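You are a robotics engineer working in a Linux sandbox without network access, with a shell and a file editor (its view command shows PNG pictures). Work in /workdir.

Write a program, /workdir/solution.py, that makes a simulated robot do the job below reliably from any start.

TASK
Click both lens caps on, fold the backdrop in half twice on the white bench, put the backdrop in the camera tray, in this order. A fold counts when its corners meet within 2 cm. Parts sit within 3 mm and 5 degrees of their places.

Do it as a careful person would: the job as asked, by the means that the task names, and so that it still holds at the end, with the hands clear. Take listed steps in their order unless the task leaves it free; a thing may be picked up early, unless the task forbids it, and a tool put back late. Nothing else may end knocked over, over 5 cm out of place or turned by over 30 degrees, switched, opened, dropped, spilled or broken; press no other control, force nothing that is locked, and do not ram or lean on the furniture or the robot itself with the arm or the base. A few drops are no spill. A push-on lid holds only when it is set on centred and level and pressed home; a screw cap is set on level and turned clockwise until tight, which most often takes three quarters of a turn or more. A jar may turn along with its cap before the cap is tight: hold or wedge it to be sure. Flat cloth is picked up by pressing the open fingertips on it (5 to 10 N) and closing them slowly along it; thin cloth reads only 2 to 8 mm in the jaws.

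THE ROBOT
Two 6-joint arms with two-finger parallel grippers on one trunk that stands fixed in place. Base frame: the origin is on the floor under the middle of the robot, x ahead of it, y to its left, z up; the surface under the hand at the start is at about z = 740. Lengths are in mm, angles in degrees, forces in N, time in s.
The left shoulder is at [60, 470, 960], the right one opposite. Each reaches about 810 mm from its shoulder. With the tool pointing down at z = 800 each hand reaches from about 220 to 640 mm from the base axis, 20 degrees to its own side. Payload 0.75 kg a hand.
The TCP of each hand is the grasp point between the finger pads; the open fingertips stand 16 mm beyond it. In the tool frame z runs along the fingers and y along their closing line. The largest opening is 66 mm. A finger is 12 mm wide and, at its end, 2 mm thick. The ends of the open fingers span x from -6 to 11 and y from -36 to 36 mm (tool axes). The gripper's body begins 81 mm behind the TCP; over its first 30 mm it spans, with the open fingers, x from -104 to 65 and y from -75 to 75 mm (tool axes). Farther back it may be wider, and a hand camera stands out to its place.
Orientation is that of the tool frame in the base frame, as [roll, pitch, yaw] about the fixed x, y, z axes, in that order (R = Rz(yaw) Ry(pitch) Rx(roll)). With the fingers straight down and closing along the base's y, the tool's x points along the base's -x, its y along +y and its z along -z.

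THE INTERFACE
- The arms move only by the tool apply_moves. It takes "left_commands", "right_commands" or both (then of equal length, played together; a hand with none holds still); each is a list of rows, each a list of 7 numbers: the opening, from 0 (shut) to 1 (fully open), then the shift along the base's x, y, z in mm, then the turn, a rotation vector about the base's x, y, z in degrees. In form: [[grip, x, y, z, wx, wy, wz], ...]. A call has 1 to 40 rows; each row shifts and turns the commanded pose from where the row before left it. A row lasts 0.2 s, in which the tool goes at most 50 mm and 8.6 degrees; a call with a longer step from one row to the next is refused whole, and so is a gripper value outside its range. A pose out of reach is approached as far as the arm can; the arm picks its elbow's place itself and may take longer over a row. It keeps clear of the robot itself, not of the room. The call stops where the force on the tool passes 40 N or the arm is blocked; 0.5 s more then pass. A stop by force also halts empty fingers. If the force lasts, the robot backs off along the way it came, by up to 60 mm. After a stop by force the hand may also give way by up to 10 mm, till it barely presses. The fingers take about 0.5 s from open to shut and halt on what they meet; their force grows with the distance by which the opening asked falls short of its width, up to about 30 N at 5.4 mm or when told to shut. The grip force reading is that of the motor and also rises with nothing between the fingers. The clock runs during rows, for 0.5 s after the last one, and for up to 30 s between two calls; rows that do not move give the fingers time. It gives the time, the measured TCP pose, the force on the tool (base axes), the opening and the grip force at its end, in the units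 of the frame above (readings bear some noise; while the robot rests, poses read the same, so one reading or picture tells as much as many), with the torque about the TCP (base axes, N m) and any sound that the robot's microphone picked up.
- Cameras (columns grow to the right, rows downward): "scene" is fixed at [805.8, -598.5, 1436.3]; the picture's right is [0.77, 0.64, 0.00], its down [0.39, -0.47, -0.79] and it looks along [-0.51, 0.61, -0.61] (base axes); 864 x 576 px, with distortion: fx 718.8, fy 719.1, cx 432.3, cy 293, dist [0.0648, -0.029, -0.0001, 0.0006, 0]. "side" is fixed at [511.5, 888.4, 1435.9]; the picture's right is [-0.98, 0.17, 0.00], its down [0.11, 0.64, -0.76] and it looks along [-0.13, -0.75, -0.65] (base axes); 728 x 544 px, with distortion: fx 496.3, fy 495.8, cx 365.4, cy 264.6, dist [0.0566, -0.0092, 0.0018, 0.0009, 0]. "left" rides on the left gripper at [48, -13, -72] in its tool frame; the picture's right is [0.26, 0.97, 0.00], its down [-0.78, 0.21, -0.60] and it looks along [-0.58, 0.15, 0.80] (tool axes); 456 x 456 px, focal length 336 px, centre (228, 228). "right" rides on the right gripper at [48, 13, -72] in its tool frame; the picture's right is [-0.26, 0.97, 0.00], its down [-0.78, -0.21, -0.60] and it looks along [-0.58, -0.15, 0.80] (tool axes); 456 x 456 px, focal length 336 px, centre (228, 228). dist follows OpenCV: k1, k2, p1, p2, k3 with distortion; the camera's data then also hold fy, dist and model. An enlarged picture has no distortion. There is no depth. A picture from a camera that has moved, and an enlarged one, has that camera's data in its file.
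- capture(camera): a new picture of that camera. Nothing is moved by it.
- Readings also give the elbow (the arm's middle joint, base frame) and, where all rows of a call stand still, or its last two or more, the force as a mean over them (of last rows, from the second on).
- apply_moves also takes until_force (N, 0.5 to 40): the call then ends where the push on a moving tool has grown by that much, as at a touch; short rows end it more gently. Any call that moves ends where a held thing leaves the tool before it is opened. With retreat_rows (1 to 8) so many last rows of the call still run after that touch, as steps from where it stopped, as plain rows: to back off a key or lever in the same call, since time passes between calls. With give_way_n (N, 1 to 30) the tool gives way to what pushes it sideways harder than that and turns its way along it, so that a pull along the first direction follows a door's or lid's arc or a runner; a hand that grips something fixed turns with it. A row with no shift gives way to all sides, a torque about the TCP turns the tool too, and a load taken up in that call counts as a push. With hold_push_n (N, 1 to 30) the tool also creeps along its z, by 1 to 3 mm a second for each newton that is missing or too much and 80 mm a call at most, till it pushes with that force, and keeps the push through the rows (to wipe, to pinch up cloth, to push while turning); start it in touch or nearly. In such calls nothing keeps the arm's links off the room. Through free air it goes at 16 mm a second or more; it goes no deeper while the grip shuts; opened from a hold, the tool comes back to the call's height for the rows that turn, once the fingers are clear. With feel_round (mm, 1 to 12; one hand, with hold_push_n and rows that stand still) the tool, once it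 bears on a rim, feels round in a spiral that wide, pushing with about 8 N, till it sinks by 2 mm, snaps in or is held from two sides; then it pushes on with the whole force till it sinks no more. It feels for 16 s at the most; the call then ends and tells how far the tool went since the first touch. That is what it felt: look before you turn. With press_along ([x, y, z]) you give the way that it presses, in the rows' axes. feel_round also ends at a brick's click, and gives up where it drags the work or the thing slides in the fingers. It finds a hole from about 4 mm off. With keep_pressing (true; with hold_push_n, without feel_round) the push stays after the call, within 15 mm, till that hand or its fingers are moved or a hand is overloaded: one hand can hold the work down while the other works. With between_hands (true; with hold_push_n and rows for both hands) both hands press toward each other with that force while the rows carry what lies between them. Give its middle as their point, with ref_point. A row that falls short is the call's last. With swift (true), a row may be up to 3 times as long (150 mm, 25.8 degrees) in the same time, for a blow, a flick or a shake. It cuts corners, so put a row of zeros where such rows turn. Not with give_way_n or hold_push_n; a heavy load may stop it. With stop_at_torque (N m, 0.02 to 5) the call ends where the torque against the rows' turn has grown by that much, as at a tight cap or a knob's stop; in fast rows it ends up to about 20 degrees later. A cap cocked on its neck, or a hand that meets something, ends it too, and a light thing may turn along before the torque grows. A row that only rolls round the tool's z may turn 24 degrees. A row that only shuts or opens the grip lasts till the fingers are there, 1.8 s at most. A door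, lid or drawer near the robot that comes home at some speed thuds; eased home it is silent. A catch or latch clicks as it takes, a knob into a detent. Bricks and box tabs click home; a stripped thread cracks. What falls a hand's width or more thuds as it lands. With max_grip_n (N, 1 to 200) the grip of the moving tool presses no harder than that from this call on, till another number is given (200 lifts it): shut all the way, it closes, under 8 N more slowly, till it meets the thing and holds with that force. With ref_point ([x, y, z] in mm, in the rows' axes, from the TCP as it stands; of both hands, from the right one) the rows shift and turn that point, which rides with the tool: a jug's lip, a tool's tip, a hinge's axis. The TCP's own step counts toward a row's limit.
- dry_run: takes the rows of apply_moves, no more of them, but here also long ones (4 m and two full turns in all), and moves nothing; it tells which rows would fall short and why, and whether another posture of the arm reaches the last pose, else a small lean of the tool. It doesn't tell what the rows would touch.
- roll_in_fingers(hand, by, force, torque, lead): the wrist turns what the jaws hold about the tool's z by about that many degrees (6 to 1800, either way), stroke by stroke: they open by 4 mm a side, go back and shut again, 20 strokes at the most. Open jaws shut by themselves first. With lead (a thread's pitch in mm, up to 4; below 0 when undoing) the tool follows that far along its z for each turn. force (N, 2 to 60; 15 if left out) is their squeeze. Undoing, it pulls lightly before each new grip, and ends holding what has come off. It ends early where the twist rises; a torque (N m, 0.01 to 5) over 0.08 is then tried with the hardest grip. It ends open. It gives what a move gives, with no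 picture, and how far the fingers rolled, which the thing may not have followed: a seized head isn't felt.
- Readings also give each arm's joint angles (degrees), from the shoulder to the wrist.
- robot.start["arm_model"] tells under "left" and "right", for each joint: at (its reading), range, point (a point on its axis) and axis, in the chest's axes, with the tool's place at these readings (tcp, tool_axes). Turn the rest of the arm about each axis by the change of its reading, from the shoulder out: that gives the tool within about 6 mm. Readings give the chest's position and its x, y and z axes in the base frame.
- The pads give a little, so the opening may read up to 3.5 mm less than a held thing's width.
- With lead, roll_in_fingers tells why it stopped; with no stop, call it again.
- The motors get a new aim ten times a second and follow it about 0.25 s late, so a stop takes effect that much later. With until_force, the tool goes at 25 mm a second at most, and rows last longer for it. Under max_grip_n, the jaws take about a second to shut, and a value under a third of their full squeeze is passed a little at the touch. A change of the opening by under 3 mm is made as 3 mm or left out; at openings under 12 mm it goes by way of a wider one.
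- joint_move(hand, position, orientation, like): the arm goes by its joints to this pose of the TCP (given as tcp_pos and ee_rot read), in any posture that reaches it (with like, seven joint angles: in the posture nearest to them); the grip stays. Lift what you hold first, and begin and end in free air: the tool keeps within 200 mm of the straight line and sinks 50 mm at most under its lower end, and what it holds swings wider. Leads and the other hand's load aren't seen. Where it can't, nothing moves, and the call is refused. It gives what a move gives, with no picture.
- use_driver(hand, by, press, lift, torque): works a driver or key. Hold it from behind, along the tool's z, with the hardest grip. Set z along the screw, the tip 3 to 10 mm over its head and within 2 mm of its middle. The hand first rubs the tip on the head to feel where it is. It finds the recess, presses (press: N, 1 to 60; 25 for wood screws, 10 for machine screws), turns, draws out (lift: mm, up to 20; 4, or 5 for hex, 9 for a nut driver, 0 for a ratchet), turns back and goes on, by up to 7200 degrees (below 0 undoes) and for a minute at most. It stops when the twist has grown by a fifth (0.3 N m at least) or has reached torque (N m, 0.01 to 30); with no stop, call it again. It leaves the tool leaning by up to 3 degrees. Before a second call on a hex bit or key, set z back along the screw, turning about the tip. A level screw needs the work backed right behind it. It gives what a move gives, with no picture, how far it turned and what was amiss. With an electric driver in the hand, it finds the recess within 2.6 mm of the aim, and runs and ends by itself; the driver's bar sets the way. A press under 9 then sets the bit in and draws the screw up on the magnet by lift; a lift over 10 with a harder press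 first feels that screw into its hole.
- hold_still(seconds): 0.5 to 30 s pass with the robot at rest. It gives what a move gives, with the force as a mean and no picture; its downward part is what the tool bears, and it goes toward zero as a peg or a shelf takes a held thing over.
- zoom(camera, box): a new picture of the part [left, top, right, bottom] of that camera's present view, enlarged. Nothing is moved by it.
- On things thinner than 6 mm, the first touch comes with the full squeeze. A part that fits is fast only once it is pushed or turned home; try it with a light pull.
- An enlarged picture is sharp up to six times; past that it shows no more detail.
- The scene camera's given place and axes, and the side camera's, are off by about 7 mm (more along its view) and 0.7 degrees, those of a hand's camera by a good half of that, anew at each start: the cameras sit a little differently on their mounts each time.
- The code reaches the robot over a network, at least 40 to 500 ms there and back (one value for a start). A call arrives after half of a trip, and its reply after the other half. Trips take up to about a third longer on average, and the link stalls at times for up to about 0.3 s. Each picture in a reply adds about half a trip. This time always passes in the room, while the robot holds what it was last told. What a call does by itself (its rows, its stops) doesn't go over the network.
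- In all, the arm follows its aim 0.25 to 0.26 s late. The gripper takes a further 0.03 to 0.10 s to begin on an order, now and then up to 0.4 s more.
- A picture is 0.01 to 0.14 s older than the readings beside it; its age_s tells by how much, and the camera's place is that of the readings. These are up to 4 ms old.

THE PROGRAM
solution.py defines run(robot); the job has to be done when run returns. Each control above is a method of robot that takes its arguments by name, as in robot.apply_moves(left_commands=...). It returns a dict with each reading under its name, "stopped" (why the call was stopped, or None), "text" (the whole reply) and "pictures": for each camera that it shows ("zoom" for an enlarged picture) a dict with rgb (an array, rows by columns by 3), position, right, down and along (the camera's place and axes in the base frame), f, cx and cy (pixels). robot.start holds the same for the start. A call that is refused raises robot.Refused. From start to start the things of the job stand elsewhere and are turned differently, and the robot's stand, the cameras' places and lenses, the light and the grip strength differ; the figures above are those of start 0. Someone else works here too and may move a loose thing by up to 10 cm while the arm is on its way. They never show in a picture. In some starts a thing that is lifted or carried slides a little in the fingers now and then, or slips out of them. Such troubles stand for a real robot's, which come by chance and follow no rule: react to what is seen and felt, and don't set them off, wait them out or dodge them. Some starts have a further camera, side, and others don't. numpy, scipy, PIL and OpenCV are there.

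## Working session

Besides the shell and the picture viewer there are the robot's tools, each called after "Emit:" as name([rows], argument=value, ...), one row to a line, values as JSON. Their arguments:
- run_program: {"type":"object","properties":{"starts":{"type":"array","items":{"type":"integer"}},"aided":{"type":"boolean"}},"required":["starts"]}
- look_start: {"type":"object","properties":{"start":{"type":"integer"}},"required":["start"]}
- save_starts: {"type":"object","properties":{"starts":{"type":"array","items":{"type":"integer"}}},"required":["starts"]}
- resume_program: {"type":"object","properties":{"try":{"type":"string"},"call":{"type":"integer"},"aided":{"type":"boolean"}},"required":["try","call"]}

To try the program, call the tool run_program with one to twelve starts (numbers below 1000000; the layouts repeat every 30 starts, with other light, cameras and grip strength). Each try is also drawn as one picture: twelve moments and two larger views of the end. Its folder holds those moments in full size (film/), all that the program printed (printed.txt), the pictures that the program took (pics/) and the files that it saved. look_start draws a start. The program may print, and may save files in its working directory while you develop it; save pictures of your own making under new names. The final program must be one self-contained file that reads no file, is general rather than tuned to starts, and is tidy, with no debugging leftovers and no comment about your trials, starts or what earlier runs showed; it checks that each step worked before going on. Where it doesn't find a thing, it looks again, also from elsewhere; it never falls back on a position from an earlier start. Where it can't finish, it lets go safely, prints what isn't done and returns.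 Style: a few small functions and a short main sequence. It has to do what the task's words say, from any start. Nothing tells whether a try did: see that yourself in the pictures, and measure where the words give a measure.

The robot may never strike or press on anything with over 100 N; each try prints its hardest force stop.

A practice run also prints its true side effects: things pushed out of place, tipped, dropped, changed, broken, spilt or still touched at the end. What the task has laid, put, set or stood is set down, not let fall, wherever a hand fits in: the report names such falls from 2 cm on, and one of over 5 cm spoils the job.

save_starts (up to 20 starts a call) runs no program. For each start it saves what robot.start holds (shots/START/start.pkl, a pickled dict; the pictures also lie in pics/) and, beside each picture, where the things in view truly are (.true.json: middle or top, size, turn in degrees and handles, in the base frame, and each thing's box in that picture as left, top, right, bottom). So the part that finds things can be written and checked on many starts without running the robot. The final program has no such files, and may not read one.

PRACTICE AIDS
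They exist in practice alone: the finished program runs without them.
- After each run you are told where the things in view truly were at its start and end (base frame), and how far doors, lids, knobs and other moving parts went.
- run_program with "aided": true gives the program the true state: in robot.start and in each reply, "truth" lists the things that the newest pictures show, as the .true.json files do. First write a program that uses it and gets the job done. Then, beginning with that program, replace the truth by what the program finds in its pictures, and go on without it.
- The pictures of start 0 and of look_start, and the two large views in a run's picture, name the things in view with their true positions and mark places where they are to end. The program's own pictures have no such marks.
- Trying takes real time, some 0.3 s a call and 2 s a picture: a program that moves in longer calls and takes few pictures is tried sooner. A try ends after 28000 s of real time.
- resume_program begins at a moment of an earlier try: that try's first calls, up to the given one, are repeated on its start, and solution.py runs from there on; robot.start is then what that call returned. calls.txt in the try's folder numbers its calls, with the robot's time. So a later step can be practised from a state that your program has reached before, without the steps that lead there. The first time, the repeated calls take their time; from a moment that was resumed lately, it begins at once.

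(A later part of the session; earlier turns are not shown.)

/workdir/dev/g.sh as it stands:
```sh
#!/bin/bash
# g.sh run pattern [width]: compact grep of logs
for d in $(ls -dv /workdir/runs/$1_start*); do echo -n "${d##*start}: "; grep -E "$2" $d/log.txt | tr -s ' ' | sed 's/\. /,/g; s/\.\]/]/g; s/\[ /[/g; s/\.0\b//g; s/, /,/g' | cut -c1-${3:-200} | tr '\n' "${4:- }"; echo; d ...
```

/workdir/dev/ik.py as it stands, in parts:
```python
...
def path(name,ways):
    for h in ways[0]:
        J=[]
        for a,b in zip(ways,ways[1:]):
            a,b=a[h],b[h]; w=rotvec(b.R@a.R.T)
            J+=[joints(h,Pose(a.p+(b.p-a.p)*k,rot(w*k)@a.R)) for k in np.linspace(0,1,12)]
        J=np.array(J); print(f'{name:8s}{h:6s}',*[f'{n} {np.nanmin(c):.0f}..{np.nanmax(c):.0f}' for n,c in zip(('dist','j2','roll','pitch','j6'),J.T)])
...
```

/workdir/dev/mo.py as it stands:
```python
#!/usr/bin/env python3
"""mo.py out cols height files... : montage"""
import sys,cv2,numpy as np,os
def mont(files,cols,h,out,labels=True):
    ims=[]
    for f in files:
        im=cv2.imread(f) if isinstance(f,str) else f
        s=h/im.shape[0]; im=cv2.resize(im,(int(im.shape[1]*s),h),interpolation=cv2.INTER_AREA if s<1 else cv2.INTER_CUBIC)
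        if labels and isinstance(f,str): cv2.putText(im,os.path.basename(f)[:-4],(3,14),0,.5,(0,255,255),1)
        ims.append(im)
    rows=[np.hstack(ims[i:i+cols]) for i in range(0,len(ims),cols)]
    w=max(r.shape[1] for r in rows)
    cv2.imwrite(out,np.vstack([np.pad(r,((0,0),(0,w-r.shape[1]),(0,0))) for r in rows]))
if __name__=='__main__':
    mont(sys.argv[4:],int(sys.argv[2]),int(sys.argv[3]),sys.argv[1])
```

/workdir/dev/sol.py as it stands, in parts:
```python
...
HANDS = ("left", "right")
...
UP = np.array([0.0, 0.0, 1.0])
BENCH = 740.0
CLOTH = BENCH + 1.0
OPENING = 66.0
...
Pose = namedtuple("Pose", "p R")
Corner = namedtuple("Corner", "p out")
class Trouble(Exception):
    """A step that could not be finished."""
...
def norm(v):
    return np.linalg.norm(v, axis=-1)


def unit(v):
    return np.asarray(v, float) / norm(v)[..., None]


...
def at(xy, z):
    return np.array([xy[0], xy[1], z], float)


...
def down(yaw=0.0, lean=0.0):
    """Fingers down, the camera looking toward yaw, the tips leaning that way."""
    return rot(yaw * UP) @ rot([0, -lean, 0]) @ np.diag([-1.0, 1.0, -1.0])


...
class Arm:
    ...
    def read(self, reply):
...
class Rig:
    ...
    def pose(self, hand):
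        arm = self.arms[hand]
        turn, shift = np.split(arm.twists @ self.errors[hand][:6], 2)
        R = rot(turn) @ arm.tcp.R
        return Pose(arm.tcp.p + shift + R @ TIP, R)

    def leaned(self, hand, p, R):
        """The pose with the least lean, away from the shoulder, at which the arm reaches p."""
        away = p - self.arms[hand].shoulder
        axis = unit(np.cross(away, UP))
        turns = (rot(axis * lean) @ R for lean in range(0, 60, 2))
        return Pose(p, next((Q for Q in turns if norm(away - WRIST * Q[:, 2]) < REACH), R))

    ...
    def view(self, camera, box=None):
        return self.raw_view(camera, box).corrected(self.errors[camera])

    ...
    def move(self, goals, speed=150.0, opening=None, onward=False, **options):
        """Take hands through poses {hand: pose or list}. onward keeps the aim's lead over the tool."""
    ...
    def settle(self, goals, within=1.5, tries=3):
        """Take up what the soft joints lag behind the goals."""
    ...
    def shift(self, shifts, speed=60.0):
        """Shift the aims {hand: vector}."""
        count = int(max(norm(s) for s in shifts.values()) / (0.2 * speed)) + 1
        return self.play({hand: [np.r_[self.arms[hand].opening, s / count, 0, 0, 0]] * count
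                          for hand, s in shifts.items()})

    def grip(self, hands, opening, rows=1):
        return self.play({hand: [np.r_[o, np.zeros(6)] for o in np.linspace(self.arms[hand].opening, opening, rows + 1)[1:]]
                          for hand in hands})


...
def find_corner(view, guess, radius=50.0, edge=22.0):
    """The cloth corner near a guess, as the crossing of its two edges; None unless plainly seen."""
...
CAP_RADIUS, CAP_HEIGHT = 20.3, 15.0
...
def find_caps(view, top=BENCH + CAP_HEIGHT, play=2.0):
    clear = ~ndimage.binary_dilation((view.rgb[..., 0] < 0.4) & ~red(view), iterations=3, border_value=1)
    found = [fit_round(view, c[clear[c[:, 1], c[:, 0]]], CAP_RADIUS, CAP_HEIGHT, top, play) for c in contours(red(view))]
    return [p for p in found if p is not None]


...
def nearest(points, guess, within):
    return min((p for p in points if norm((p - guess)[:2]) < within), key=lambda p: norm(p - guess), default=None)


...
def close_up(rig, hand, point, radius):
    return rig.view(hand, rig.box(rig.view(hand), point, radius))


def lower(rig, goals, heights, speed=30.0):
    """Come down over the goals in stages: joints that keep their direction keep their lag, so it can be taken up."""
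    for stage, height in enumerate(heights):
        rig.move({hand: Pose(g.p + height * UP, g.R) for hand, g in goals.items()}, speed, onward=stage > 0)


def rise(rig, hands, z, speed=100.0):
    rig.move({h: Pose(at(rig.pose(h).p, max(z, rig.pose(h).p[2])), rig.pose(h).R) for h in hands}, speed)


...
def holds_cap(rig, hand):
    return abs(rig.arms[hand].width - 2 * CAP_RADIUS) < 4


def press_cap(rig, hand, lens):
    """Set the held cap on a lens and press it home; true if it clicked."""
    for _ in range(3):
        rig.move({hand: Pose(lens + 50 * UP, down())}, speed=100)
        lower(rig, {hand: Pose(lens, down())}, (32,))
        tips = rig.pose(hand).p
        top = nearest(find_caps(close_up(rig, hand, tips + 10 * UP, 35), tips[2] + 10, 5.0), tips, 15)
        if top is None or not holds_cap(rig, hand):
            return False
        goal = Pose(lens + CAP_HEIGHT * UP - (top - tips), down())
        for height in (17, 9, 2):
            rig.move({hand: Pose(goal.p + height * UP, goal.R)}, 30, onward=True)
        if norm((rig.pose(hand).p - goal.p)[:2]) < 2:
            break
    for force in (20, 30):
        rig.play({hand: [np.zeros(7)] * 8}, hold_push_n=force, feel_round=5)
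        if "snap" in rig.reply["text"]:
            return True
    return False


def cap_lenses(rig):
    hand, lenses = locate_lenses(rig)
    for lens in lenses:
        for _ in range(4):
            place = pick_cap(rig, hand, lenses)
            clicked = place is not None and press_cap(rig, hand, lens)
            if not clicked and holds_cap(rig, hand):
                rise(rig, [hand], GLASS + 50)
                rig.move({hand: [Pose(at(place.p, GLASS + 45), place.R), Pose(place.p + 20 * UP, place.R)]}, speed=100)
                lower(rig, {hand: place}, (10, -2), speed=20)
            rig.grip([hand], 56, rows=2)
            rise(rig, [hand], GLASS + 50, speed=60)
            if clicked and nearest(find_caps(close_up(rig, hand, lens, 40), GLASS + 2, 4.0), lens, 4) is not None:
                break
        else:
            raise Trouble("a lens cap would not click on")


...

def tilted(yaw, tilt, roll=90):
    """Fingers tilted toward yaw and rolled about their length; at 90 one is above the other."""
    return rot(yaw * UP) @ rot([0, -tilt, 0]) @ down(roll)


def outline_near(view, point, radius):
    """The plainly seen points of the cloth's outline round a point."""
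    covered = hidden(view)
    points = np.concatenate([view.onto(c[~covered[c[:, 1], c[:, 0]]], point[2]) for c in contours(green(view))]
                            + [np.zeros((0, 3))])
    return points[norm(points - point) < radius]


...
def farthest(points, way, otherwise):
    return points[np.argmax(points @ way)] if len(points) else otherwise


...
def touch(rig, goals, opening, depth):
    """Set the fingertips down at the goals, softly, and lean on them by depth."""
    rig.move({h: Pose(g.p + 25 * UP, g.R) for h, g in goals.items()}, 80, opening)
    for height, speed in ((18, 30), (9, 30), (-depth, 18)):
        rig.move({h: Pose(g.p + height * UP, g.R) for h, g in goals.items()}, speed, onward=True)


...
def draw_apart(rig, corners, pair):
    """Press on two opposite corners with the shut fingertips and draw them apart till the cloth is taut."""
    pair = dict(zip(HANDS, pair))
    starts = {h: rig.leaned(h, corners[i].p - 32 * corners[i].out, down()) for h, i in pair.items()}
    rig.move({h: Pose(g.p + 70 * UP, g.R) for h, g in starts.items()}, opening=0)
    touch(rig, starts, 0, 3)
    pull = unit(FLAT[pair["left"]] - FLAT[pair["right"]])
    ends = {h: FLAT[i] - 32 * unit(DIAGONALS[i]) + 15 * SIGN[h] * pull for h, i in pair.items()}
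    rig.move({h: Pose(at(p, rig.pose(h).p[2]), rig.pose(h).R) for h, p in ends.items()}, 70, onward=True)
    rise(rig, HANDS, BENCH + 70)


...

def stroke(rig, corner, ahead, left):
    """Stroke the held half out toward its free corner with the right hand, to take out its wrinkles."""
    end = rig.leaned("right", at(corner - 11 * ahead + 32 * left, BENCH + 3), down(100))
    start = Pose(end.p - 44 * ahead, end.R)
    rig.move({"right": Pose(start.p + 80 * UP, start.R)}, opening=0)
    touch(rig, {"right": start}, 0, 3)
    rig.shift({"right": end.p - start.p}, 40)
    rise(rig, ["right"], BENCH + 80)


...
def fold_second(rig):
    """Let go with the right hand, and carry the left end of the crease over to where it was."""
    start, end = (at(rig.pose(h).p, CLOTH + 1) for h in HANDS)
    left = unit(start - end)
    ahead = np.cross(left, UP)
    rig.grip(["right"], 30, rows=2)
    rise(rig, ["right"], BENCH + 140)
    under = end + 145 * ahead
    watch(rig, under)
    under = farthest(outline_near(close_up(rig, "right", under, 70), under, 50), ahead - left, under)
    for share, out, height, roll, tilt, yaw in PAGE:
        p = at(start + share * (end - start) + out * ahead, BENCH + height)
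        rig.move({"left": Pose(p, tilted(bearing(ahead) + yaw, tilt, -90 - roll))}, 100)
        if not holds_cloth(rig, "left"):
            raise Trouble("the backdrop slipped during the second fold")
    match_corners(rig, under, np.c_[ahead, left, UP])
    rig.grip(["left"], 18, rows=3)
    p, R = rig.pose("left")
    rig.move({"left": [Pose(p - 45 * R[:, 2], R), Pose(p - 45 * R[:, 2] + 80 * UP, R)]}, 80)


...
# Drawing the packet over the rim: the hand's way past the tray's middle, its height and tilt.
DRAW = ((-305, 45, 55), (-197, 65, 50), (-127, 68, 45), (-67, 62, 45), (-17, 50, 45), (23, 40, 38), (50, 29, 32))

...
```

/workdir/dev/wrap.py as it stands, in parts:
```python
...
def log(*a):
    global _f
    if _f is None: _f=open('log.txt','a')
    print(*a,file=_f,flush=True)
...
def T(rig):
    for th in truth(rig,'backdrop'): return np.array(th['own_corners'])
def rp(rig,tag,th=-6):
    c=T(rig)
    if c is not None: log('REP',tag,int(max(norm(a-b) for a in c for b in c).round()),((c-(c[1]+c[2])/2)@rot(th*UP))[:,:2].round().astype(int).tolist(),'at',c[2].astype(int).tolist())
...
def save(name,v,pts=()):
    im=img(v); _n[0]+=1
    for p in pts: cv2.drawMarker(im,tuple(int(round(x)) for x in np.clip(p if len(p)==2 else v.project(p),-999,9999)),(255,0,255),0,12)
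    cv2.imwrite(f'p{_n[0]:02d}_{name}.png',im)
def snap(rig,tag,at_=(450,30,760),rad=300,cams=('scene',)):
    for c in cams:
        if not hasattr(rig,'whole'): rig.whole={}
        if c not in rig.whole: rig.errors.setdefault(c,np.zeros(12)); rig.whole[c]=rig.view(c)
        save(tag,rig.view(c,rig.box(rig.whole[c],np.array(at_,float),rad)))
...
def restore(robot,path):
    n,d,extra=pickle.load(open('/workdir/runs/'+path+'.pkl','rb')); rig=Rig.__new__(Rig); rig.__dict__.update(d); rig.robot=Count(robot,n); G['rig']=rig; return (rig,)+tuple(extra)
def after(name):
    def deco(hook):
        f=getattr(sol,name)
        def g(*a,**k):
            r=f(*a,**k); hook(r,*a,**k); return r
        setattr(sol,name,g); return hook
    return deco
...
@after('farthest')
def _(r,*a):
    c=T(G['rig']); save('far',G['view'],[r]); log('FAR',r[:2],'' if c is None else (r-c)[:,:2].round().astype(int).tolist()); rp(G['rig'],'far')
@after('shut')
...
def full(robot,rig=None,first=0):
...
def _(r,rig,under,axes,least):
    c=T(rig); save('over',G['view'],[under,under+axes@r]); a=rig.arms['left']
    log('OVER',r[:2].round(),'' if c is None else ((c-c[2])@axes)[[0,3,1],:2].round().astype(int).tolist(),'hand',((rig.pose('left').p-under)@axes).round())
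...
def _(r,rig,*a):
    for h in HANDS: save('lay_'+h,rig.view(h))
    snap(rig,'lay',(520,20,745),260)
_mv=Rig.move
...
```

```bash
cd /workdir
python3 - <<'E'
s=open('dev/sol.py').read()
i=s.index('def press_cap'); j=s.index('def cap_lenses')
s=s[:i]+'''def slide_on(rig, hand, lens):
    """Lower the held cap over a lens; true once it is centred and has passed the rim."""
    rig.move({hand: Pose(lens + 50 * UP, down())}, speed=100)
    lower(rig, {hand: Pose(lens, down())}, (32,))
    tips = rig.pose(hand).p
    top = nearest(find_caps(close_up(rig, hand, tips + 10 * UP, 35), tips[2] + 10, 5.0), tips, 15)
    if top is None:
        return False
    goal = lens + CAP_HEIGHT * UP - (top - tips)
    for height, play in ((17, 10), (9, 10), (2, 2.5), (-9, 3)):
        rig.move({hand: Pose(goal + height * UP, down())}, 30, onward=True)
        if norm((rig.pose(hand).p - goal)[:2]) > play:
            return False
    return rig.pose(hand).p[2] < goal[2] - 5


def press_cap(rig, hand, lens):
    """Set the held cap on a lens and press it home; true if it clicked."""
    for _ in range(4):
        if holds_cap(rig, hand) and slide_on(rig, hand, lens):
            rig.play({hand: [np.zeros(7)] * 8}, hold_push_n=22, feel_round=2)
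            return "snap" in rig.reply["text"]
    return False


'''+s[j:]
s=s.replace('''    rig.move({h: Pose(at(p, rig.pose(h).p[2]), rig.pose(h).R) for h, p in ends.items()}, 70, onward=True)
''','''    rig.move({h: rig.leaned(h, at(p, rig.pose(h).p[2]), down()) for h, p in ends.items()}, 70, onward=True)
''')
s=s.replace("DRAW = ((-305, 45, 55), (-197, 65, 50),","DRAW = ((-305, 62, 50), (-197, 70, 46),")
i=s.index('def stroke'); j=s.index('    for share, out, height')
s=s[:i]+'''def stroke(rig, end, way):
    """Stroke the cloth out toward a corner with the right hand, to take out its wrinkles."""
    end = rig.leaned("right", at(end, BENCH + 3), down(100))
    start = Pose(end.p - 44 * way, end.R)
    rig.move({"right": Pose(start.p + 80 * UP, start.R)}, opening=0)
    touch(rig, {"right": start}, 0, 3)
    rig.shift({"right": end.p - start.p}, 40)
    rise(rig, ["right"], BENCH + 80)


def watch(rig, corner):
    """Put the right hand where its camera looks at the corner, clear of the cloth that is turned over."""
    rig.move({"right": rig.leaned("right", corner + [30, -105, 150], down(100, 5))}, opening=OPENING)


def lower_corner(rig, guess):
    """Where the strip's two right corners lie together; they are stroked out if they don't."""
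    for _ in range(3):
        watch(rig, guess.p)
        corner = find_corner(close_up(rig, "right", guess.p, 70), guess, 22)
        if corner is not None:
            return corner.p
        stroke(rig, guess.p - 25 * guess.out, unit(at(guess.p - rig.pose("left").p, 0)))
    raise Trouble("the corners of the first fold do not meet")


def overhang(rig, under, axes, least):
    """The place of the lower half's corner, and how far the layers reach ahead and to the left of it.

    Only what lies more than least ahead of that corner counts as the upper half.
    """
    middle = under + axes @ [20, 20, 0]
    points = outline_near(close_up(rig, "right", middle, 70), middle, 65)
    ahead, left, _ = ((points - under) @ axes).T
    if not any(ahead > least):
        raise Trouble("the free corner of the second fold was not seen")
    end = left[ahead > least].min()
    upper = under + axes @ [ahead[left < end + 22].max(), end, 0]
    under = farthest(points[left < end - 5], axes @ [1, -1, 0], under)
    return under, (upper - under) @ axes


def match_corners(rig, under, axes):
    """Steer the held half till its free corner lies on the one under it, as the right hand's camera sees them."""
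    ahead, left, _ = axes.T
    under, reach = overhang(rig, under, axes, 7)
    stroke(rig, under + axes @ (reach + [-11, 32, 0]), ahead)
    watch(rig, under)
    under = farthest(outline_near(close_up(rig, "right", under, 70), under, 35), 0.4 * ahead - left, under)
    for aim, least in MATCH:
        under, reach = overhang(rig, under, axes, least)
        gap = np.minimum(aim - reach, 0)
        if norm(gap) > 4:
            p, R = rig.pose("left")
            goal = {"left": Pose(at(p + axes @ gap - 0.65 * gap[0] * left, BENCH + 24), R)}
            rig.move(goal, 40, onward=True)
            rig.settle(goal, within=3, tries=1)
    stroke(rig, under + axes @ [-12, 28, 0], ahead)


def fold_second(rig):
    """Let go with the right hand, and carry the left end of the crease over to where it was."""
    start, end = (at(rig.pose(h).p, CLOTH + 1) for h in HANDS)
    left = unit(start - end)
    ahead = np.cross(left, UP)
    rig.grip(["right"], 30, rows=2)
    rise(rig, ["right"], BENCH + 140)
    under = lower_corner(rig, Corner(end + 145 * ahead - 8 * left, unit(ahead - left)))
'''+s[j:]
s=s.replace('''def tilted(''','''# Steering the page's corner home: how far ahead and left it is to reach, and from how far ahead it shows.
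MATCH = (((17, 8, 0), 5), ((17, 8, 0), 5), ((6, -4, 0), 5), ((6, 0, 0), -15))


def tilted(''').replace("-25))\n\n\n# Steering","-25))\n# Steering")
s=s.replace('''    match_corners(rig, under, np.c_[ahead, left, UP])
''','''    match_corners(rig, under, np.c_[ahead, left, UP])
    watch(rig, under)
''')
open('dev/sol.py','w').write(s)
w=open('dev/wrap.py').read()
w=w.replace('''    c=T(rig); save('over',G['view'],[under,under+axes@r]); a=rig.arms['left']''','''    under,r=r; c=T(rig); save('over',G['view'],[under,under+axes@r]); a=rig.arms['left']''')
w=w.replace('''def _(r,*a):
    c=T(G['rig']); save('far',G['view'],[r]); log('FAR',r[:2],'' if c is None else (r-c)[:,:2].round().astype(int).tolist()); rp(G['rig'],'far')''','''def _(r,*a): pass''')
w=w.replace('''    for h in HANDS: save('lay_'+h,rig.view(h))
    snap(rig,'lay',(520,20,745),260)''','''    pass''')
w+='''_lc=sol.lower_corner
def lc(rig,guess):
    G['lc']=guess; r=_lc(rig,guess); G['lc']=None; return r
sol.lower_corner=lc
@after('find_corner')
def _(r,view,*a):
    if G.get('lc'):
        save('low',view,[G['lc'].p]+([r.p] if r else [])); c=T(G['rig'])
        log('LOW',r and (r.p-G['lc'].p)[:2].round(), '' if c is None else (c[1:3]-G['lc'].p).round().tolist())
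_st=sol.stroke
def st(rig,*a): rp(rig,'prestroke'); _st(rig,*a)
sol.stroke=st
@after('slide_on')
def _(r,rig,*a): log('SLIDE',r)
'''
open('dev/wrap.py','w').write(w)
E
grep -n "MATCH" -B3 -A3 dev/sol.py | head -20
cat > solution.py <<'E'
import sys; sys.path.insert(0,'/workdir/dev')
from wrap import *
def run(robot):
    rig,=restore(robot,'041_start12/lay1')
    try: sol.fold_second(rig)
    except Trouble as e: log('TROUBLE',e)
E
```

```text
557-PAGE = ((0.12, 40, 62, 45, 62, 0), (0.30, 110, 89, 80, 71, 0), (0.50, 150, 98, 110, 75, -5),
558-        (0.72, 130, 86, 140, 75, -15), (0.87, 80, 60, 160, 68, -22), (0.925, 30, 40, 165, 60, -25))
559-# Steering the page's corner home: how far ahead and left it is to reach, and from how far ahead it shows.
560:MATCH = (((17, 8, 0), 5), ((17, 8, 0), 5), ((6, -4, 0), 5), ((6, 0, 0), -15))
561-
562-
563-def tilted(yaw, tilt, roll=90):
--
723-    stroke(rig, under + axes @ (reach + [-11, 32, 0]), ahead)
724-    watch(rig, under)
725-    under = farthest(outline_near(close_up(rig, "right", under, 70), under, 35), 0.4 * ahead - left, under)
726:    for aim, least in MATCH:
727-        under, reach = overhang(rig, under, axes, least)
728-        gap = np.minimum(aim - reach, 0)
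729-        if norm(gap) > 4:
```

Emit:
resume_program(try="041_start12", call=118, aided=true)

```text
start 12: the program ran to its end; ended at 209 s after 57 calls; force stops 0; side effects: none; picture: runs/045_start12/film.png
truly, at the start (base frame, mm): lens cap middle [409.0, -167.0, 747.0], turned -60.0 degrees; lens cap middle [326.0, -305.0, 747.0], turned -85.0 degrees; backdrop middle [495.0, 29.0, 751.0], its own corners [[350.0, 154.0, 741.0], [403.0, -125.0, 741.0], [639.0, -96.0, 741.0], [592.0, 188.0, 741.0]], 53% lying open; white bench top [595.0, 470.0, 740.0], turned -90.0 degrees; backdrop tray top [465.0, 405.0, 744.0], turned -90.0 degrees; camera tray middle [465.0, 405.0, 757.0], turned -90.0 degrees
truly, at the end (base frame, mm): lens cap middle [461.0, -290.0, 821.0], turned -8.0 degrees; lens cap middle [529.0, -290.0, 821.0], turned -85.0 degrees; backdrop middle [489.0, -60.0, 746.0], its own corners [[552.0, -157.0, 745.0], [563.0, -163.0, 741.0], [556.0, -173.0, 744.0], [556.0, -145.0, 744.0]], 25% lying open; white bench top [595.0, 470.0, 740.0], turned -90.0 degrees; backdrop tray top [465.0, 405.0, 744.0], turned -90.0 degrees; filter bowl middle [575.0, -630.0, 790.0], turned -90.0 degrees
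```

```bash
cd /workdir; d=$(ls -dt runs/*|head -1); cat $d/log.txt | tr -s ' ' | cut -c1-140;  python3 dev/mo.py m.png 5 300 $d/p*.png
```

```text
LOW None [[-30.0, 20.0, -1.0], [-18.0, 2.0, 20.0]]
REP prestroke 406 [[16, 397], [-7, 8], [7, -8], [17, 391]] at [543, -173, 762]
 157.7 touch r p[ 533.9 -113. 743.6] lag[ 2.6 -2.8 11.7] F[-13.6 -11.8 8.3] w0.0
REP stroked 393 [[-3, 387], [3, 6], [-3, -6], [2, 377]] at [547, -176, 742]
LOW [-16. 5.] [[-7.0, 10.0, -1.0], [-14.0, -1.0, 0.0]]
OVER [11. 9.] [[40, 42], [47, 60], [6, 11]] hand [-95. 41. 22.]
REP prestroke 76 [[37, 37], [3, 5], [-3, -5], [44, 55]] at [546, -175, 742]
 180.4 touch r p[ 507.7 -125.1 745.2] lag[ 1.7 -2.6 13.1] F[-10.5 -9.3 10.1] w0.0
REP stroked 64 [[36, 30], [3, 5], [-3, -5], [37, 45]] at [549, -179, 743]
OVER [27. 8.] [[38, 35], [40, 50], [6, 11]] hand [-105. 40. 21.]
OVER [31. 9.] [[30, 32], [33, 46], [6, 11]] hand [-113. 47. 21.]
OVER [14. 8.] [[14, 29], [19, 43], [7, 10]] hand [-127. 55. 21.]
OVER [11. -1.] [[2, 20], [8, 35], [7, 10]] hand [-138. 46. 25.]
REP prestroke 32 [[-4, 12], [4, 5], [-4, -5], [1, 27]] at [548, -178, 743]
 199.2 touch r p[ 495.6 -140.5 744.6] lag[ 2.9 -2.8 12.4] F[-6.7 -6.7 7.1] w0.0
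REP stroked 28 [[-7, 10], [3, 5], [-3, -5], [-5, 23]] at [555, -173, 744]
REP matched 28 [[-7, 10], [3, 5], [-3, -5], [-5, 23]] at [555, -173, 744]
 202.7 matched l p[ 413.5 -110.9 763.3] lag[ -1.7 7.7 -17.5] F[ 2.2 -3.9 -2.8] w2.7
REP folded 28 [[-9, 10], [3, 5], [-3, -5], [-6, 23]] at [556, -173, 744]
```

View /workdir/m.png

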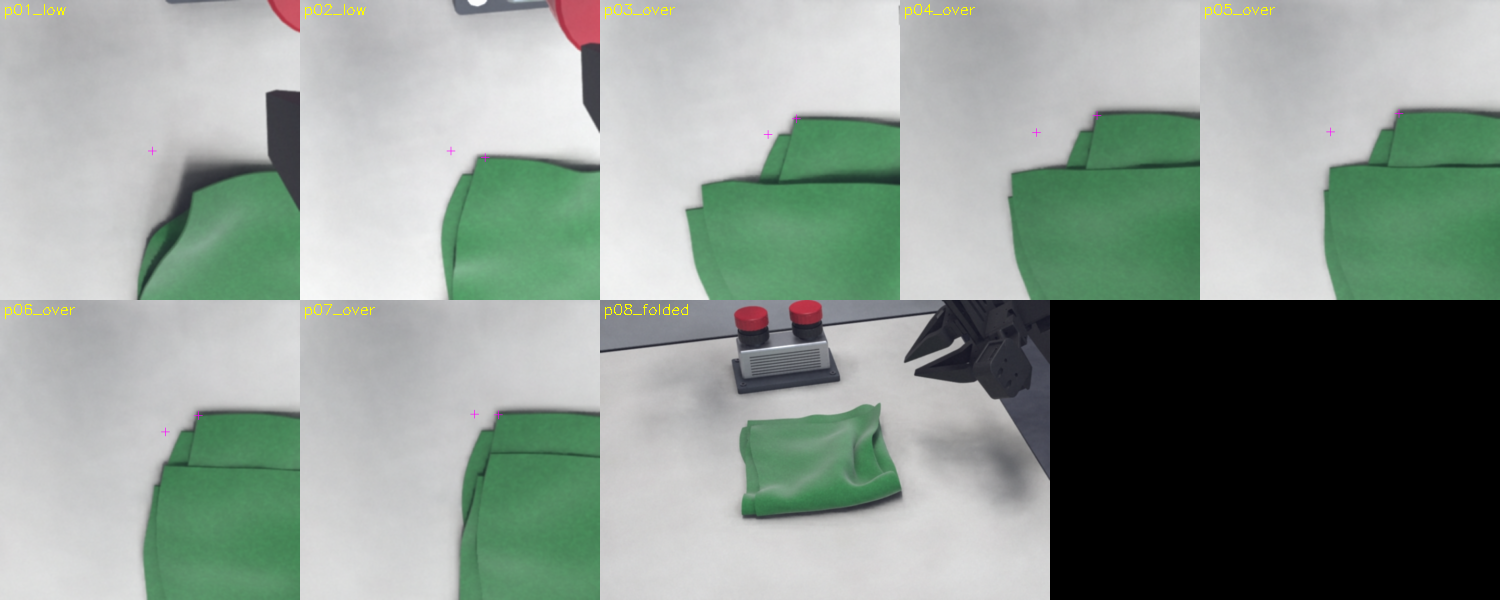

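```bash
cd /workdir; python3 - <<'E'
s=open('dev/sol.py').read()
s=s.replace("end = left[ahead > least].min()","end = left[ahead > max(least, ahead.max() - 19)].min()")
s=s.replace('''    match_corners(rig, under, np.c_[ahead, left, UP])
    watch(rig, under)
''','''    match_corners(rig, under, np.c_[ahead, left, UP])
''')
s=s.replace("MATCH = (((17, 8, 0), 5), ((17, 8, 0), 5), ((6, -4, 0), 5), ((6, 0, 0), -15))","MATCH = (((19, 7, 0), 5), ((19, 7, 0), 5), ((8, -3, 0), 5), ((8, 0, 0), -15))")
s=s.replace("    stroke(rig, under + axes @ [-12, 28, 0], ahead)\n","    stroke(rig, under + axes @ [-12, 28, 0], ahead)\n    watch(rig, under)\n")
open('dev/sol.py','w').write(s)
E
cat > solution.py <<'E'
import sys; sys.path.insert(0,'/workdir/dev')
from wrap import *
def run(robot): full(robot)
E
cat > dev/over.sh <<'E'
for d in $(ls -dv /workdir/runs/$1_start*); do echo -n "${d##*start}: "; grep -E '^(OVER|REP (prestroke|stroked|folded|end))' $d/log.txt | tr -s ' ' | sed -E 's/REP (p|s|f|e)[a-z]* ([0-9]+) \[\[([-0-9, ]*)\], \[[-0-9, ]*\], \[[-0-9, ]*\], \[([-0-9, ]*)\]\] at.*/\U\1\2(\3|\4)/; s/OVER //; s/ hand.*//; s/\. ?/ /g; s/, /,/g; s/,\[[-0-9,]*\]\]/]/; s/\[ /[/g; s/ \]/]/g; s/ \[\[/(/; s/\],\[/|/; s/\]\]/)/' | tail -n +${2:-3} | tr '\n' ' '; echo; done
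E
```

```text
(no output)
```

Emit:
run_program(starts=[9,23,24,31,33,35,38,39,42,45,46,49], aided=true)

```text
start 9: the program ran to its end; ended at 274 s after 195 calls; force stops 0; side effects: none; picture: runs/046_start9/film.png
truly, at the start (base frame, mm): lens cap middle [403.0, -171.0, 747.0], turned -74.0 degrees; lens cap middle [357.0, -245.0, 747.0], turned -126.0 degrees; backdrop middle [495.0, 29.0, 751.0], its own corners [[350.0, 154.0, 741.0], [403.0, -125.0, 741.0], [639.0, -96.0, 741.0], [592.0, 188.0, 741.0]], 53% lying open; white bench top [595.0, 470.0, 740.0], turned -90.0 degrees; backdrop tray top [465.0, 405.0, 744.0], turned -90.0 degrees; camera tray middle [465.0, 405.0, 757.0], turned -90.0 degrees
truly, at the end (base frame, mm): lens cap middle [529.0, -290.0, 821.0], turned -124.0 degrees; lens cap middle [461.0, -290.0, 821.0], turned -125.0 degrees; backdrop middle [454.0, 394.0, 749.0], its own corners [[530.0, 300.0, 750.0], [529.0, 297.0, 746.0], [528.0, 295.0, 748.0], [531.0, 305.0, 748.0]], 27% lying open; white bench top [595.0, 470.0, 740.0], turned -90.0 degrees; backdrop tray top [465.0, 405.0, 744.0], turned -90.0 degrees; camera tray middle [465.0, 405.0, 757.0], turned -90.0 degrees; stack tube middle [525.0, 610.0, 790.0], turned -90.0 degrees; test slug middle [395.0, 640.0, 752.0], turned -90.0 degrees; test slug middle [375.0, 720.0, 752.0], turned -90.0 degrees; tube bridge middle [515.0, 710.0, 763.0], turned -95.0 degrees; filter bowl middle [575.0, -630.0, 790.0], turned -90.0 degrees

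start 23: the program ran to its end; ended at 266 s after 217 calls; force stops 0; side effects: none; picture: runs/046_start23/film.png
truly, at the start (base frame, mm): lens cap middle [377.0, -188.0, 747.0], turned -100.0 degrees; lens cap middle [295.0, -289.0, 747.0], turned -64.0 degrees; backdrop middle [495.0, 29.0, 751.0], its own corners [[350.0, 154.0, 741.0], [403.0, -125.0, 741.0], [639.0, -96.0, 741.0], [592.0, 188.0, 741.0]], 53% lying open; white bench top [595.0, 470.0, 740.0], turned -90.0 degrees; backdrop tray top [465.0, 405.0, 744.0], turned -90.0 degrees; camera tray middle [465.0, 405.0, 757.0], turned -90.0 degrees
truly, at the end (base frame, mm): lens cap middle [461.0, -290.0, 821.0], turned -100.0 degrees; lens cap middle [529.0, -290.0, 821.0], turned -60.0 degrees; backdrop middle [459.0, 395.0, 749.0], its own corners [[533.0, 300.0, 750.0], [538.0, 300.0, 746.0], [541.0, 299.0, 747.0], [534.0, 305.0, 749.0]], 27% lying open; white bench top [595.0, 470.0, 740.0], turned -90.0 degrees; backdrop tray top [465.0, 405.0, 744.0], turned -90.0 degrees; camera tray middle [465.0, 405.0, 757.0], turned -90.0 degrees; stack tube middle [525.0, 610.0, 790.0], turned -90.0 degrees; test slug middle [395.0, 640.0, 752.0], turned -90.0 degrees; test slug middle [375.0, 720.0, 752.0], turned -90.0 degrees; tube bridge middle [515.0, 710.0, 763.0], turned -95.0 degrees; filter bowl middle [575.0, -630.0, 790.0], turned -90.0 degrees

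start 24: the program ran to its end; ended at 247 s after 206 calls; force stops 0; side effects: none; picture: runs/046_start24/film.png
truly, at the start (base frame, mm): lens cap middle [410.0, -165.0, 747.0], turned -57.0 degrees; lens cap middle [333.0, -223.0, 747.0], turned -97.0 degrees; backdrop middle [495.0, 29.0, 751.0], its own corners [[350.0, 154.0, 741.0], [403.0, -125.0, 741.0], [639.0, -96.0, 741.0], [592.0, 188.0, 741.0]], 53% lying open; white bench top [595.0, 470.0, 740.0], turned -90.0 degrees; backdrop tray top [465.0, 405.0, 744.0], turned -90.0 degrees; camera tray middle [465.0, 405.0, 757.0], turned -90.0 degrees
truly, at the end (base frame, mm): lens cap middle [529.0, -290.0, 821.0], turned -117.0 degrees; lens cap middle [461.0, -290.0, 821.0], turned -97.0 degrees; backdrop middle [455.0, 406.0, 749.0], its own corners [[526.0, 306.0, 748.0], [534.0, 314.0, 745.0], [537.0, 315.0, 747.0], [528.0, 312.0, 748.0]], 26% lying open; white bench top [595.0, 470.0, 740.0], turned -90.0 degrees; backdrop tray top [465.0, 405.0, 744.0], turned -90.0 degrees; camera tray middle [465.0, 405.0, 757.0], turned -90.0 degrees; stack tube middle [525.0, 610.0, 790.0], turned -90.0 degrees; test slug middle [395.0, 640.0, 752.0], turned -90.0 degrees; tube bridge middle [515.0, 710.0, 763.0], turned -95.0 degrees; test slug middle [375.0, 720.0, 752.0], turned -90.0 degrees; filter bowl middle [575.0, -630.0, 790.0], turned -90.0 degrees

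start 31: the program ran to its end; ended at 276 s after 202 calls; force stops 0; side effects: none; picture: runs/046_start31/film.png
truly, at the start (base frame, mm): lens cap middle [291.0, -140.0, 747.0], turned -85.0 degrees; lens cap middle [406.0, -206.0, 747.0], turned -119.0 degrees; backdrop middle [495.0, 29.0, 751.0], its own corners [[350.0, 154.0, 741.0], [403.0, -125.0, 741.0], [639.0, -96.0, 741.0], [592.0, 188.0, 741.0]], 53% lying open; white bench top [595.0, 470.0, 740.0], turned -90.0 degrees; backdrop tray top [465.0, 405.0, 744.0], turned -90.0 degrees
truly, at the end (base frame, mm): lens cap middle [529.0, -290.0, 821.0], turned -80.0 degrees; lens cap middle [461.0, -290.0, 821.0], turned -101.0 degrees; backdrop middle [453.0, 393.0, 749.0], its own corners [[518.0, 292.0, 750.0], [523.0, 293.0, 746.0], [522.0, 292.0, 747.0], [519.0, 292.0, 749.0]], 26% lying open; white bench top [595.0, 470.0, 740.0], turned -90.0 degrees; backdrop tray top [465.0, 405.0, 744.0], turned -90.0 degrees; camera tray middle [465.0, 405.0, 757.0], turned -90.0 degrees; stack tube middle [525.0, 610.0, 790.0], turned -90.0 degrees; test slug middle [395.0, 640.0, 752.0], turned -90.0 degrees; test slug middle [375.0, 720.0, 752.0], turned -90.0 degrees; tube bridge middle [515.0, 710.0, 763.0], turned -95.0 degrees; filter bowl middle [575.0, -630.0, 790.0], turned -90.0 degrees

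start 33: the program ran to its end; ended at 303 s after 201 calls; force stops 0; side effects: none; picture: runs/046_start33/film.png
truly, at the start (base frame, mm): lens cap middle [406.0, -155.0, 747.0], turned -75.0 degrees; lens cap middle [300.0, -248.0, 747.0], turned -113.0 degrees; backdrop middle [495.0, 29.0, 751.0], its own corners [[350.0, 154.0, 741.0], [403.0, -125.0, 741.0], [639.0, -96.0, 741.0], [592.0, 188.0, 741.0]], 53% lying open; white bench top [595.0, 470.0, 740.0], turned -90.0 degrees; backdrop tray top [465.0, 405.0, 744.0], turned -90.0 degrees; camera tray middle [465.0, 405.0, 757.0], turned -90.0 degrees
truly, at the end (base frame, mm): lens cap middle [461.0, -290.0, 821.0], turned -145.0 degrees; lens cap middle [529.0, -290.0, 821.0], turned -114.0 degrees; backdrop middle [456.0, 390.0, 749.0], its own corners [[524.0, 289.0, 750.0], [525.0, 290.0, 745.0], [525.0, 288.0, 747.0], [525.0, 290.0, 749.0]], 27% lying open; white bench top [595.0, 470.0, 740.0], turned -90.0 degrees; backdrop tray top [465.0, 405.0, 744.0], turned -90.0 degrees; camera tray middle [465.0, 405.0, 757.0], turned -90.0 degrees; stack tube middle [525.0, 610.0, 790.0], turned -90.0 degrees; test slug middle [395.0, 640.0, 752.0], turned -90.0 degrees; test slug middle [375.0, 720.0, 752.0], turned -90.0 degrees; tube bridge middle [515.0, 710.0, 763.0], turned -95.0 degrees

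start 35: the program ran to its end; ended at 331 s after 195 calls; force stops 0; side effects: none; picture: runs/046_start35/film.png
truly, at the start (base frame, mm): lens cap middle [324.0, -154.0, 747.0], turned -76.0 degrees; lens cap middle [325.0, -229.0, 747.0], turned -124.0 degrees; backdrop middle [495.0, 29.0, 751.0], its own corners [[350.0, 154.0, 741.0], [403.0, -125.0, 741.0], [639.0, -96.0, 741.0], [592.0, 188.0, 741.0]], 53% lying open; white bench top [595.0, 470.0, 740.0], turned -90.0 degrees; backdrop tray top [465.0, 405.0, 744.0], turned -90.0 degrees; camera tray middle [465.0, 405.0, 757.0], turned -90.0 degrees
truly, at the end (base frame, mm): lens cap middle [529.0, -290.0, 821.0], turned -77.0 degrees; lens cap middle [461.0, -290.0, 821.0], turned -84.0 degrees; backdrop middle [456.0, 401.0, 749.0], its own corners [[519.0, 294.0, 748.0], [530.0, 307.0, 746.0], [526.0, 302.0, 747.0], [523.0, 299.0, 748.0]], 26% lying open; white bench top [595.0, 470.0, 740.0], turned -90.0 degrees; backdrop tray top [465.0, 405.0, 744.0], turned -90.0 degrees; camera tray middle [465.0, 405.0, 757.0], turned -90.0 degrees; stack tube middle [525.0, 610.0, 790.0], turned -90.0 degrees; test slug middle [395.0, 640.0, 752.0], turned -90.0 degrees; tube bridge middle [515.0, 710.0, 763.0], turned -95.0 degrees; test slug middle [375.0, 720.0, 752.0], turned -90.0 degrees; filter bowl middle [575.0, -630.0, 790.0], turned -90.0 degrees

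start 38: the program ran to its end; ended at 250 s after 194 calls; force stops 0; side effects: none; picture: runs/046_start38/film.png
truly, at the start (base frame, mm): lens cap middle [495.0, -158.0, 747.0], turned -106.0 degrees; lens cap middle [343.0, -307.0, 747.0], turned -81.0 degrees; backdrop middle [495.0, 29.0, 751.0], its own corners [[350.0, 154.0, 741.0], [403.0, -125.0, 741.0], [639.0, -96.0, 741.0], [592.0, 188.0, 741.0]], 53% lying open; white bench top [595.0, 470.0, 740.0], turned -90.0 degrees; backdrop tray top [465.0, 405.0, 744.0], turned -90.0 degrees
truly, at the end (base frame, mm): lens cap middle [529.0, -290.0, 821.0], turned -67.0 degrees; lens cap middle [461.0, -290.0, 821.0], turned -81.0 degrees; backdrop middle [456.0, 394.0, 748.0], its own corners [[529.0, 299.0, 750.0], [531.0, 296.0, 745.0], [530.0, 295.0, 747.0], [528.0, 297.0, 749.0]], 27% lying open; white bench top [595.0, 470.0, 740.0], turned -90.0 degrees; backdrop tray top [465.0, 405.0, 744.0], turned -90.0 degrees; camera tray middle [465.0, 405.0, 757.0], turned -90.0 degrees; stack tube middle [525.0, 610.0, 790.0], turned -90.0 degrees; test slug middle [395.0, 640.0, 752.0], turned -90.0 degrees; test slug middle [375.0, 720.0, 752.0], turned -90.0 degrees; tube bridge middle [515.0, 710.0, 763.0], turned -95.0 degrees; filter bowl middle [575.0, -630.0, 790.0], turned -90.0 degrees

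start 39: the program ran to its end; ended at 288 s after 206 calls; force stops 0; side effects: none; picture: runs/046_start39/film.png
truly, at the start (base frame, mm): lens cap middle [403.0, -171.0, 747.0], turned -74.0 degrees; lens cap middle [357.0, -245.0, 747.0], turned -126.0 degrees; backdrop middle [495.0, 29.0, 751.0], its own corners [[350.0, 154.0, 741.0], [403.0, -125.0, 741.0], [639.0, -96.0, 741.0], [592.0, 188.0, 741.0]], 53% lying open; white bench top [595.0, 470.0, 740.0], turned -90.0 degrees; backdrop tray top [465.0, 405.0, 744.0], turned -90.0 degrees
truly, at the end (base frame, mm): lens cap middle [529.0, -290.0, 821.0], turned -75.0 degrees; lens cap middle [461.0, -290.0, 821.0], turned -125.0 degrees; backdrop middle [452.0, 396.0, 749.0], its own corners [[523.0, 298.0, 750.0], [527.0, 299.0, 745.0], [526.0, 296.0, 746.0], [523.0, 300.0, 748.0]], 26% lying open; white bench top [595.0, 470.0, 740.0], turned -90.0 degrees; backdrop tray top [465.0, 405.0, 744.0], turned -90.0 degrees; camera tray middle [465.0, 405.0, 757.0], turned -90.0 degrees; stack tube middle [525.0, 610.0, 790.0], turned -90.0 degrees; test slug middle [395.0, 640.0, 752.0], turned -90.0 degrees; test slug middle [375.0, 720.0, 752.0], turned -90.0 degrees; tube bridge middle [515.0, 710.0, 763.0], turned -95.0 degrees; filter bowl middle [575.0, -630.0, 790.0], turned -90.0 degrees

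start 42: the program ran to its end; ended at 257 s after 195 calls; force stops 0; side effects: none; picture: runs/046_start42/film.png
truly, at the start (base frame, mm): lens cap middle [409.0, -167.0, 747.0], turned -60.0 degrees; lens cap middle [326.0, -305.0, 747.0], turned -85.0 degrees; backdrop middle [495.0, 29.0, 751.0], its own corners [[350.0, 154.0, 741.0], [403.0, -125.0, 741.0], [639.0, -96.0, 741.0], [592.0, 188.0, 741.0]], 53% lying open; white bench top [595.0, 470.0, 740.0], turned -90.0 degrees; backdrop tray top [465.0, 405.0, 744.0], turned -90.0 degrees; camera tray middle [465.0, 405.0, 757.0], turned -90.0 degrees
truly, at the end (base frame, mm): lens cap middle [529.0, -290.0, 821.0], turned 0.0 degrees; lens cap middle [461.0, -290.0, 821.0], turned -85.0 degrees; backdrop middle [454.0, 400.0, 748.0], its own corners [[528.0, 302.0, 749.0], [529.0, 306.0, 745.0], [530.0, 303.0, 747.0], [530.0, 305.0, 748.0]], 27% lying open; white bench top [595.0, 470.0, 740.0], turned -90.0 degrees; backdrop tray top [465.0, 405.0, 744.0], turned -90.0 degrees; camera tray middle [465.0, 405.0, 757.0], turned -90.0 degrees; stack tube middle [525.0, 610.0, 790.0], turned -90.0 degrees; test slug middle [395.0, 640.0, 752.0], turned -90.0 degrees; tube bridge middle [515.0, 710.0, 763.0], turned -95.0 degrees; test slug middle [375.0, 720.0, 752.0], turned -90.0 degrees; filter bowl middle [575.0, -630.0, 790.0], turned -90.0 degrees

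start 45: the program ran to its end; ended at 295 s after 184 calls; force stops 0; side effects: none; picture: runs/046_start45/film.png
truly, at the start (base frame, mm): lens cap middle [468.0, -151.0, 747.0], turned -68.0 degrees; lens cap middle [386.0, -282.0, 747.0], turned -95.0 degrees; backdrop middle [495.0, 29.0, 751.0], its own corners [[350.0, 154.0, 741.0], [403.0, -125.0, 741.0], [639.0, -96.0, 741.0], [592.0, 188.0, 741.0]], 53% lying open; white bench top [595.0, 470.0, 740.0], turned -90.0 degrees; backdrop tray top [465.0, 405.0, 744.0], turned -90.0 degrees; camera tray middle [465.0, 405.0, 757.0], turned -90.0 degrees
truly, at the end (base frame, mm): lens cap middle [529.0, -290.0, 821.0], turned -8.0 degrees; lens cap middle [461.0, -290.0, 821.0], turned -96.0 degrees; backdrop middle [497.0, -75.0, 745.0], its own corners [[540.0, -195.0, 741.0], [564.0, -166.0, 742.0], [565.0, -173.0, 744.0], [547.0, -187.0, 741.0]], 27% lying open; white bench top [595.0, 470.0, 740.0], turned -90.0 degrees; backdrop tray top [465.0, 405.0, 744.0], turned -90.0 degrees; camera tray middle [465.0, 405.0, 757.0], turned -90.0 degrees

start 46: the program ran to its end; ended at 247 s after 198 calls; force stops 0; side effects: none; picture: runs/046_start46/film.png
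truly, at the start (base frame, mm): lens cap middle [360.0, -212.0, 747.0], turned -50.0 degrees; lens cap middle [454.0, -191.0, 747.0], turned -67.0 degrees; backdrop middle [495.0, 29.0, 751.0], its own corners [[350.0, 154.0, 741.0], [403.0, -125.0, 741.0], [639.0, -96.0, 741.0], [592.0, 188.0, 741.0]], 53% lying open; white bench top [595.0, 470.0, 740.0], turned -90.0 degrees; backdrop tray top [465.0, 405.0, 744.0], turned -90.0 degrees; camera tray middle [465.0, 405.0, 757.0], turned -90.0 degrees
truly, at the end (base frame, mm): lens cap middle [529.0, -290.0, 821.0], turned -50.0 degrees; lens cap middle [461.0, -290.0, 821.0], turned -17.0 degrees; backdrop middle [454.0, 400.0, 749.0], its own corners [[529.0, 301.0, 746.0], [540.0, 324.0, 747.0], [538.0, 312.0, 747.0], [532.0, 304.0, 746.0]], 26% lying open; white bench top [595.0, 470.0, 740.0], turned -90.0 degrees; backdrop tray top [464.0, 405.0, 744.0], turned -90.0 degrees; camera tray middle [464.0, 405.0, 757.0], turned -90.0 degrees; stack tube middle [525.0, 610.0, 790.0], turned -90.0 degrees; test slug middle [395.0, 640.0, 752.0], turned -90.0 degrees; test slug middle [375.0, 720.0, 752.0], turned -90.0 degrees; tube bridge middle [515.0, 710.0, 763.0], turned -95.0 degrees; filter bowl middle [575.0, -630.0, 790.0], turned -90.0 degrees

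start 49: the program ran to its end; ended at 319 s after 205 calls; force stops 0; side effects: none; picture: runs/046_start49/film.png
truly, at the start (base frame, mm): lens cap middle [465.0, -185.0, 747.0], turned -74.0 degrees; lens cap middle [373.0, -308.0, 747.0], turned -118.0 degrees; backdrop middle [495.0, 29.0, 751.0], its own corners [[350.0, 154.0, 741.0], [403.0, -125.0, 741.0], [639.0, -96.0, 741.0], [592.0, 188.0, 741.0]], 53% lying open; white bench top [595.0, 470.0, 740.0], turned -90.0 degrees; backdrop tray top [465.0, 405.0, 744.0], turned -90.0 degrees; camera tray middle [465.0, 405.0, 757.0], turned -90.0 degrees
truly, at the end (base frame, mm): lens cap middle [461.0, -290.0, 821.0], turned -25.0 degrees; lens cap middle [529.0, -290.0, 821.0], turned -121.0 degrees; backdrop middle [452.0, 401.0, 749.0], its own corners [[525.0, 305.0, 749.0], [533.0, 309.0, 745.0], [533.0, 307.0, 747.0], [528.0, 308.0, 749.0]], 26% lying open; white bench top [595.0, 470.0, 740.0], turned -90.0 degrees; backdrop tray top [465.0, 405.0, 744.0], turned -90.0 degrees; camera tray middle [465.0, 405.0, 757.0], turned -90.0 degrees; stack tube middle [525.0, 610.0, 790.0], turned -90.0 degrees; test slug middle [395.0, 640.0, 752.0], turned -90.0 degrees; test slug middle [375.0, 720.0, 752.0], turned -90.0 degrees; tube bridge middle [515.0, 710.0, 763.0], turned -95.0 degrees; filter bowl middle [575.0, -630.0, 790.0], turned -90.0 degrees
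```

```bash
cd /workdir; bash dev/over.sh 046; dev/g.sh 046 '^(SLIDE|PICK F|PRESS F|TROUBLE|LOW)|pop|force on|left the' 22
```

```text
9: S50(23,26|28,38) [31 29](23,30|29,41) [17 6](7,6|16,20) [17 5](7,6|16,20) [9 -6](-1,-5|7,9) P17(-3,-9|6,5) S12(1,-7|5,4) F11(1,-6|4,4) E10(2,4|2,9) 
23: S50(36,22|39,31) [39 22](34,25|37,33) [16 9](7,9|12,17) [16 9](7,9|12,17) [6 -1](-4,-1|2,8) P11(-2,-4|4,6) S10(-3,-6|0,4) F10(-4,-6|0,3) E9(-6,0|-6,6) 
24: S52(32,27|35,37) [35 28](30,29|33,39) [20 9](12,8|17,18) [20 9](12,8|17,18) [8 -1](0,-2|5,9) P12(0,-4|5,7) S17(-10,-12|-7,-4) F17(-10,-12|-7,-4) E14(-10,-8|-8,-2) 
31: S39(22,21|26,26) [31 22](23,23|26,29) [20 9](10,8|15,13) [19 9](10,8|15,13) [6 -2](-5,-6|0,0) P14(-6,-9|-1,-3) S15(-7,-10|-4,-4) F15(-7,-9|-4,-4) E6(-4,0|-4,0) 
33: S53(32,31|35,37) [35 31](32,33|35,40) [20 10](12,10|17,19) [20 10](12,10|17,19) [9 -5](0,-5|7,4) P11(0,-8|7,1) S11(-1,-9|3,-1) F12(-2,-9|3,-1) E5(-1,0|0,1) 
35: S50(24,30|28,37) [32 32](25,34|29,39) [18 8](6,6|15,16) [18 8](6,6|15,16) [14 8](-1,-2|9,8) P19(-8,-12|1,-3) S21(-9,-14|-5,-8) F21(-9,-15|-6,-7) E17(-9,-10|-5,-6) 
38: S47(32,24|34,28) [36 25](31,27|33,31) [19 9](10,8|16,13) [19 9](10,8|16,13) [7 -1](-2,-2|3,3) P9(-1,-5|3,0) S13(-4,-8|-1,-3) F13(-4,-8|-1,-3) E6(-2,4|-2,2) 
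39: S53(35,27|38,34) [39 29](34,29|38,37) [24 10](13,9|19,19) [17 7](8,6|15,15) [6 -0](-6,-7|1,3) P15(-7,-10|0,0) S14(-6,-10|-1,-1) F14(-6,-10|-2,-1) E6(-4,0|-4,2) 
42: S45(27,23|32,30) [33 24](26,26|31,32) [20 10](11,10|16,17) [20 10](11,10|16,17) [8 -1](-4,-2|4,4) P10(-4,-5|4,2) S11(-5,-7|0,0) F12(-5,-8|0,0) E6(-2,-2|0,0) 
45: S33(21,10|27,17) [29 12](19,13|25,21) [13 5](9,7|17,16) [20 14](9,7|17,16) [16 9](-12,-11|-4,-2) P31(-17,-23|-9,-15) S38(-22,-29|-16,-19) F38(-22,-28|-16,-19) 
46: S45(28,20|31,27) [34 23](29,25|32,33) [21 10](11,8|16,16) [19 8](8,6|15,15) [14 8](-4,-6|4,2) P30(-15,-19|-6,-11) S36(-17,-24|-11,-15) F36(-17,-24|-11,-15) E26(-10,-17|-7,-14) 
49: S47(27,24|30,34) [32 23](27,27|30,36) [20 12](12,11|17,22) [17 7](9,7|14,16) [9 -1](-2,-5|4,5) P12(-1,-8|5,3) S16(-6,-12|-2,-3) F16(-7,-12|-2,-3) E10(-8,-3|-5,0) 
9: SLIDE True SLIDE True LOW [-6,5] [[-7,6,1],[ 
23: SLIDE True SLIDE True LOW [-8,10] [[-20,7,1] 
24: SLIDE True PICK False 65.5 SLIDE True LOW [-6,4] [[-7,1,2],[ 
31: SLIDE False SLIDE True SLIDE True LOW [-4,7] [[-0,8,2],[ 
33: SLIDE False SLIDE True SLIDE True LOW [-9,7] [[-12,2,1], 
35: SLIDE True SLIDE True LOW [-6,6] [[-1,2,1],[ 
38: SLIDE True SLIDE True LOW [-8,11] [[-8,13,1] 
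39: SLIDE True PICK False 65.9 SLIDE True LOW [-11,7] [[-13,8,1] 
42: SLIDE True SLIDE True LOW [-8,10] [[-8,4,1], 
45: SLIDE True SLIDE False SLIDE True LOW [-4,13] [[-11,4,2] TROUBLE folding the ba 
46: SLIDE True SLIDE True LOW [-10,8] [[-8,12,1] 
49: PICK False 66.1 SLIDE True SLIDE True LOW [-5,6] [[-4,13,1], 
```

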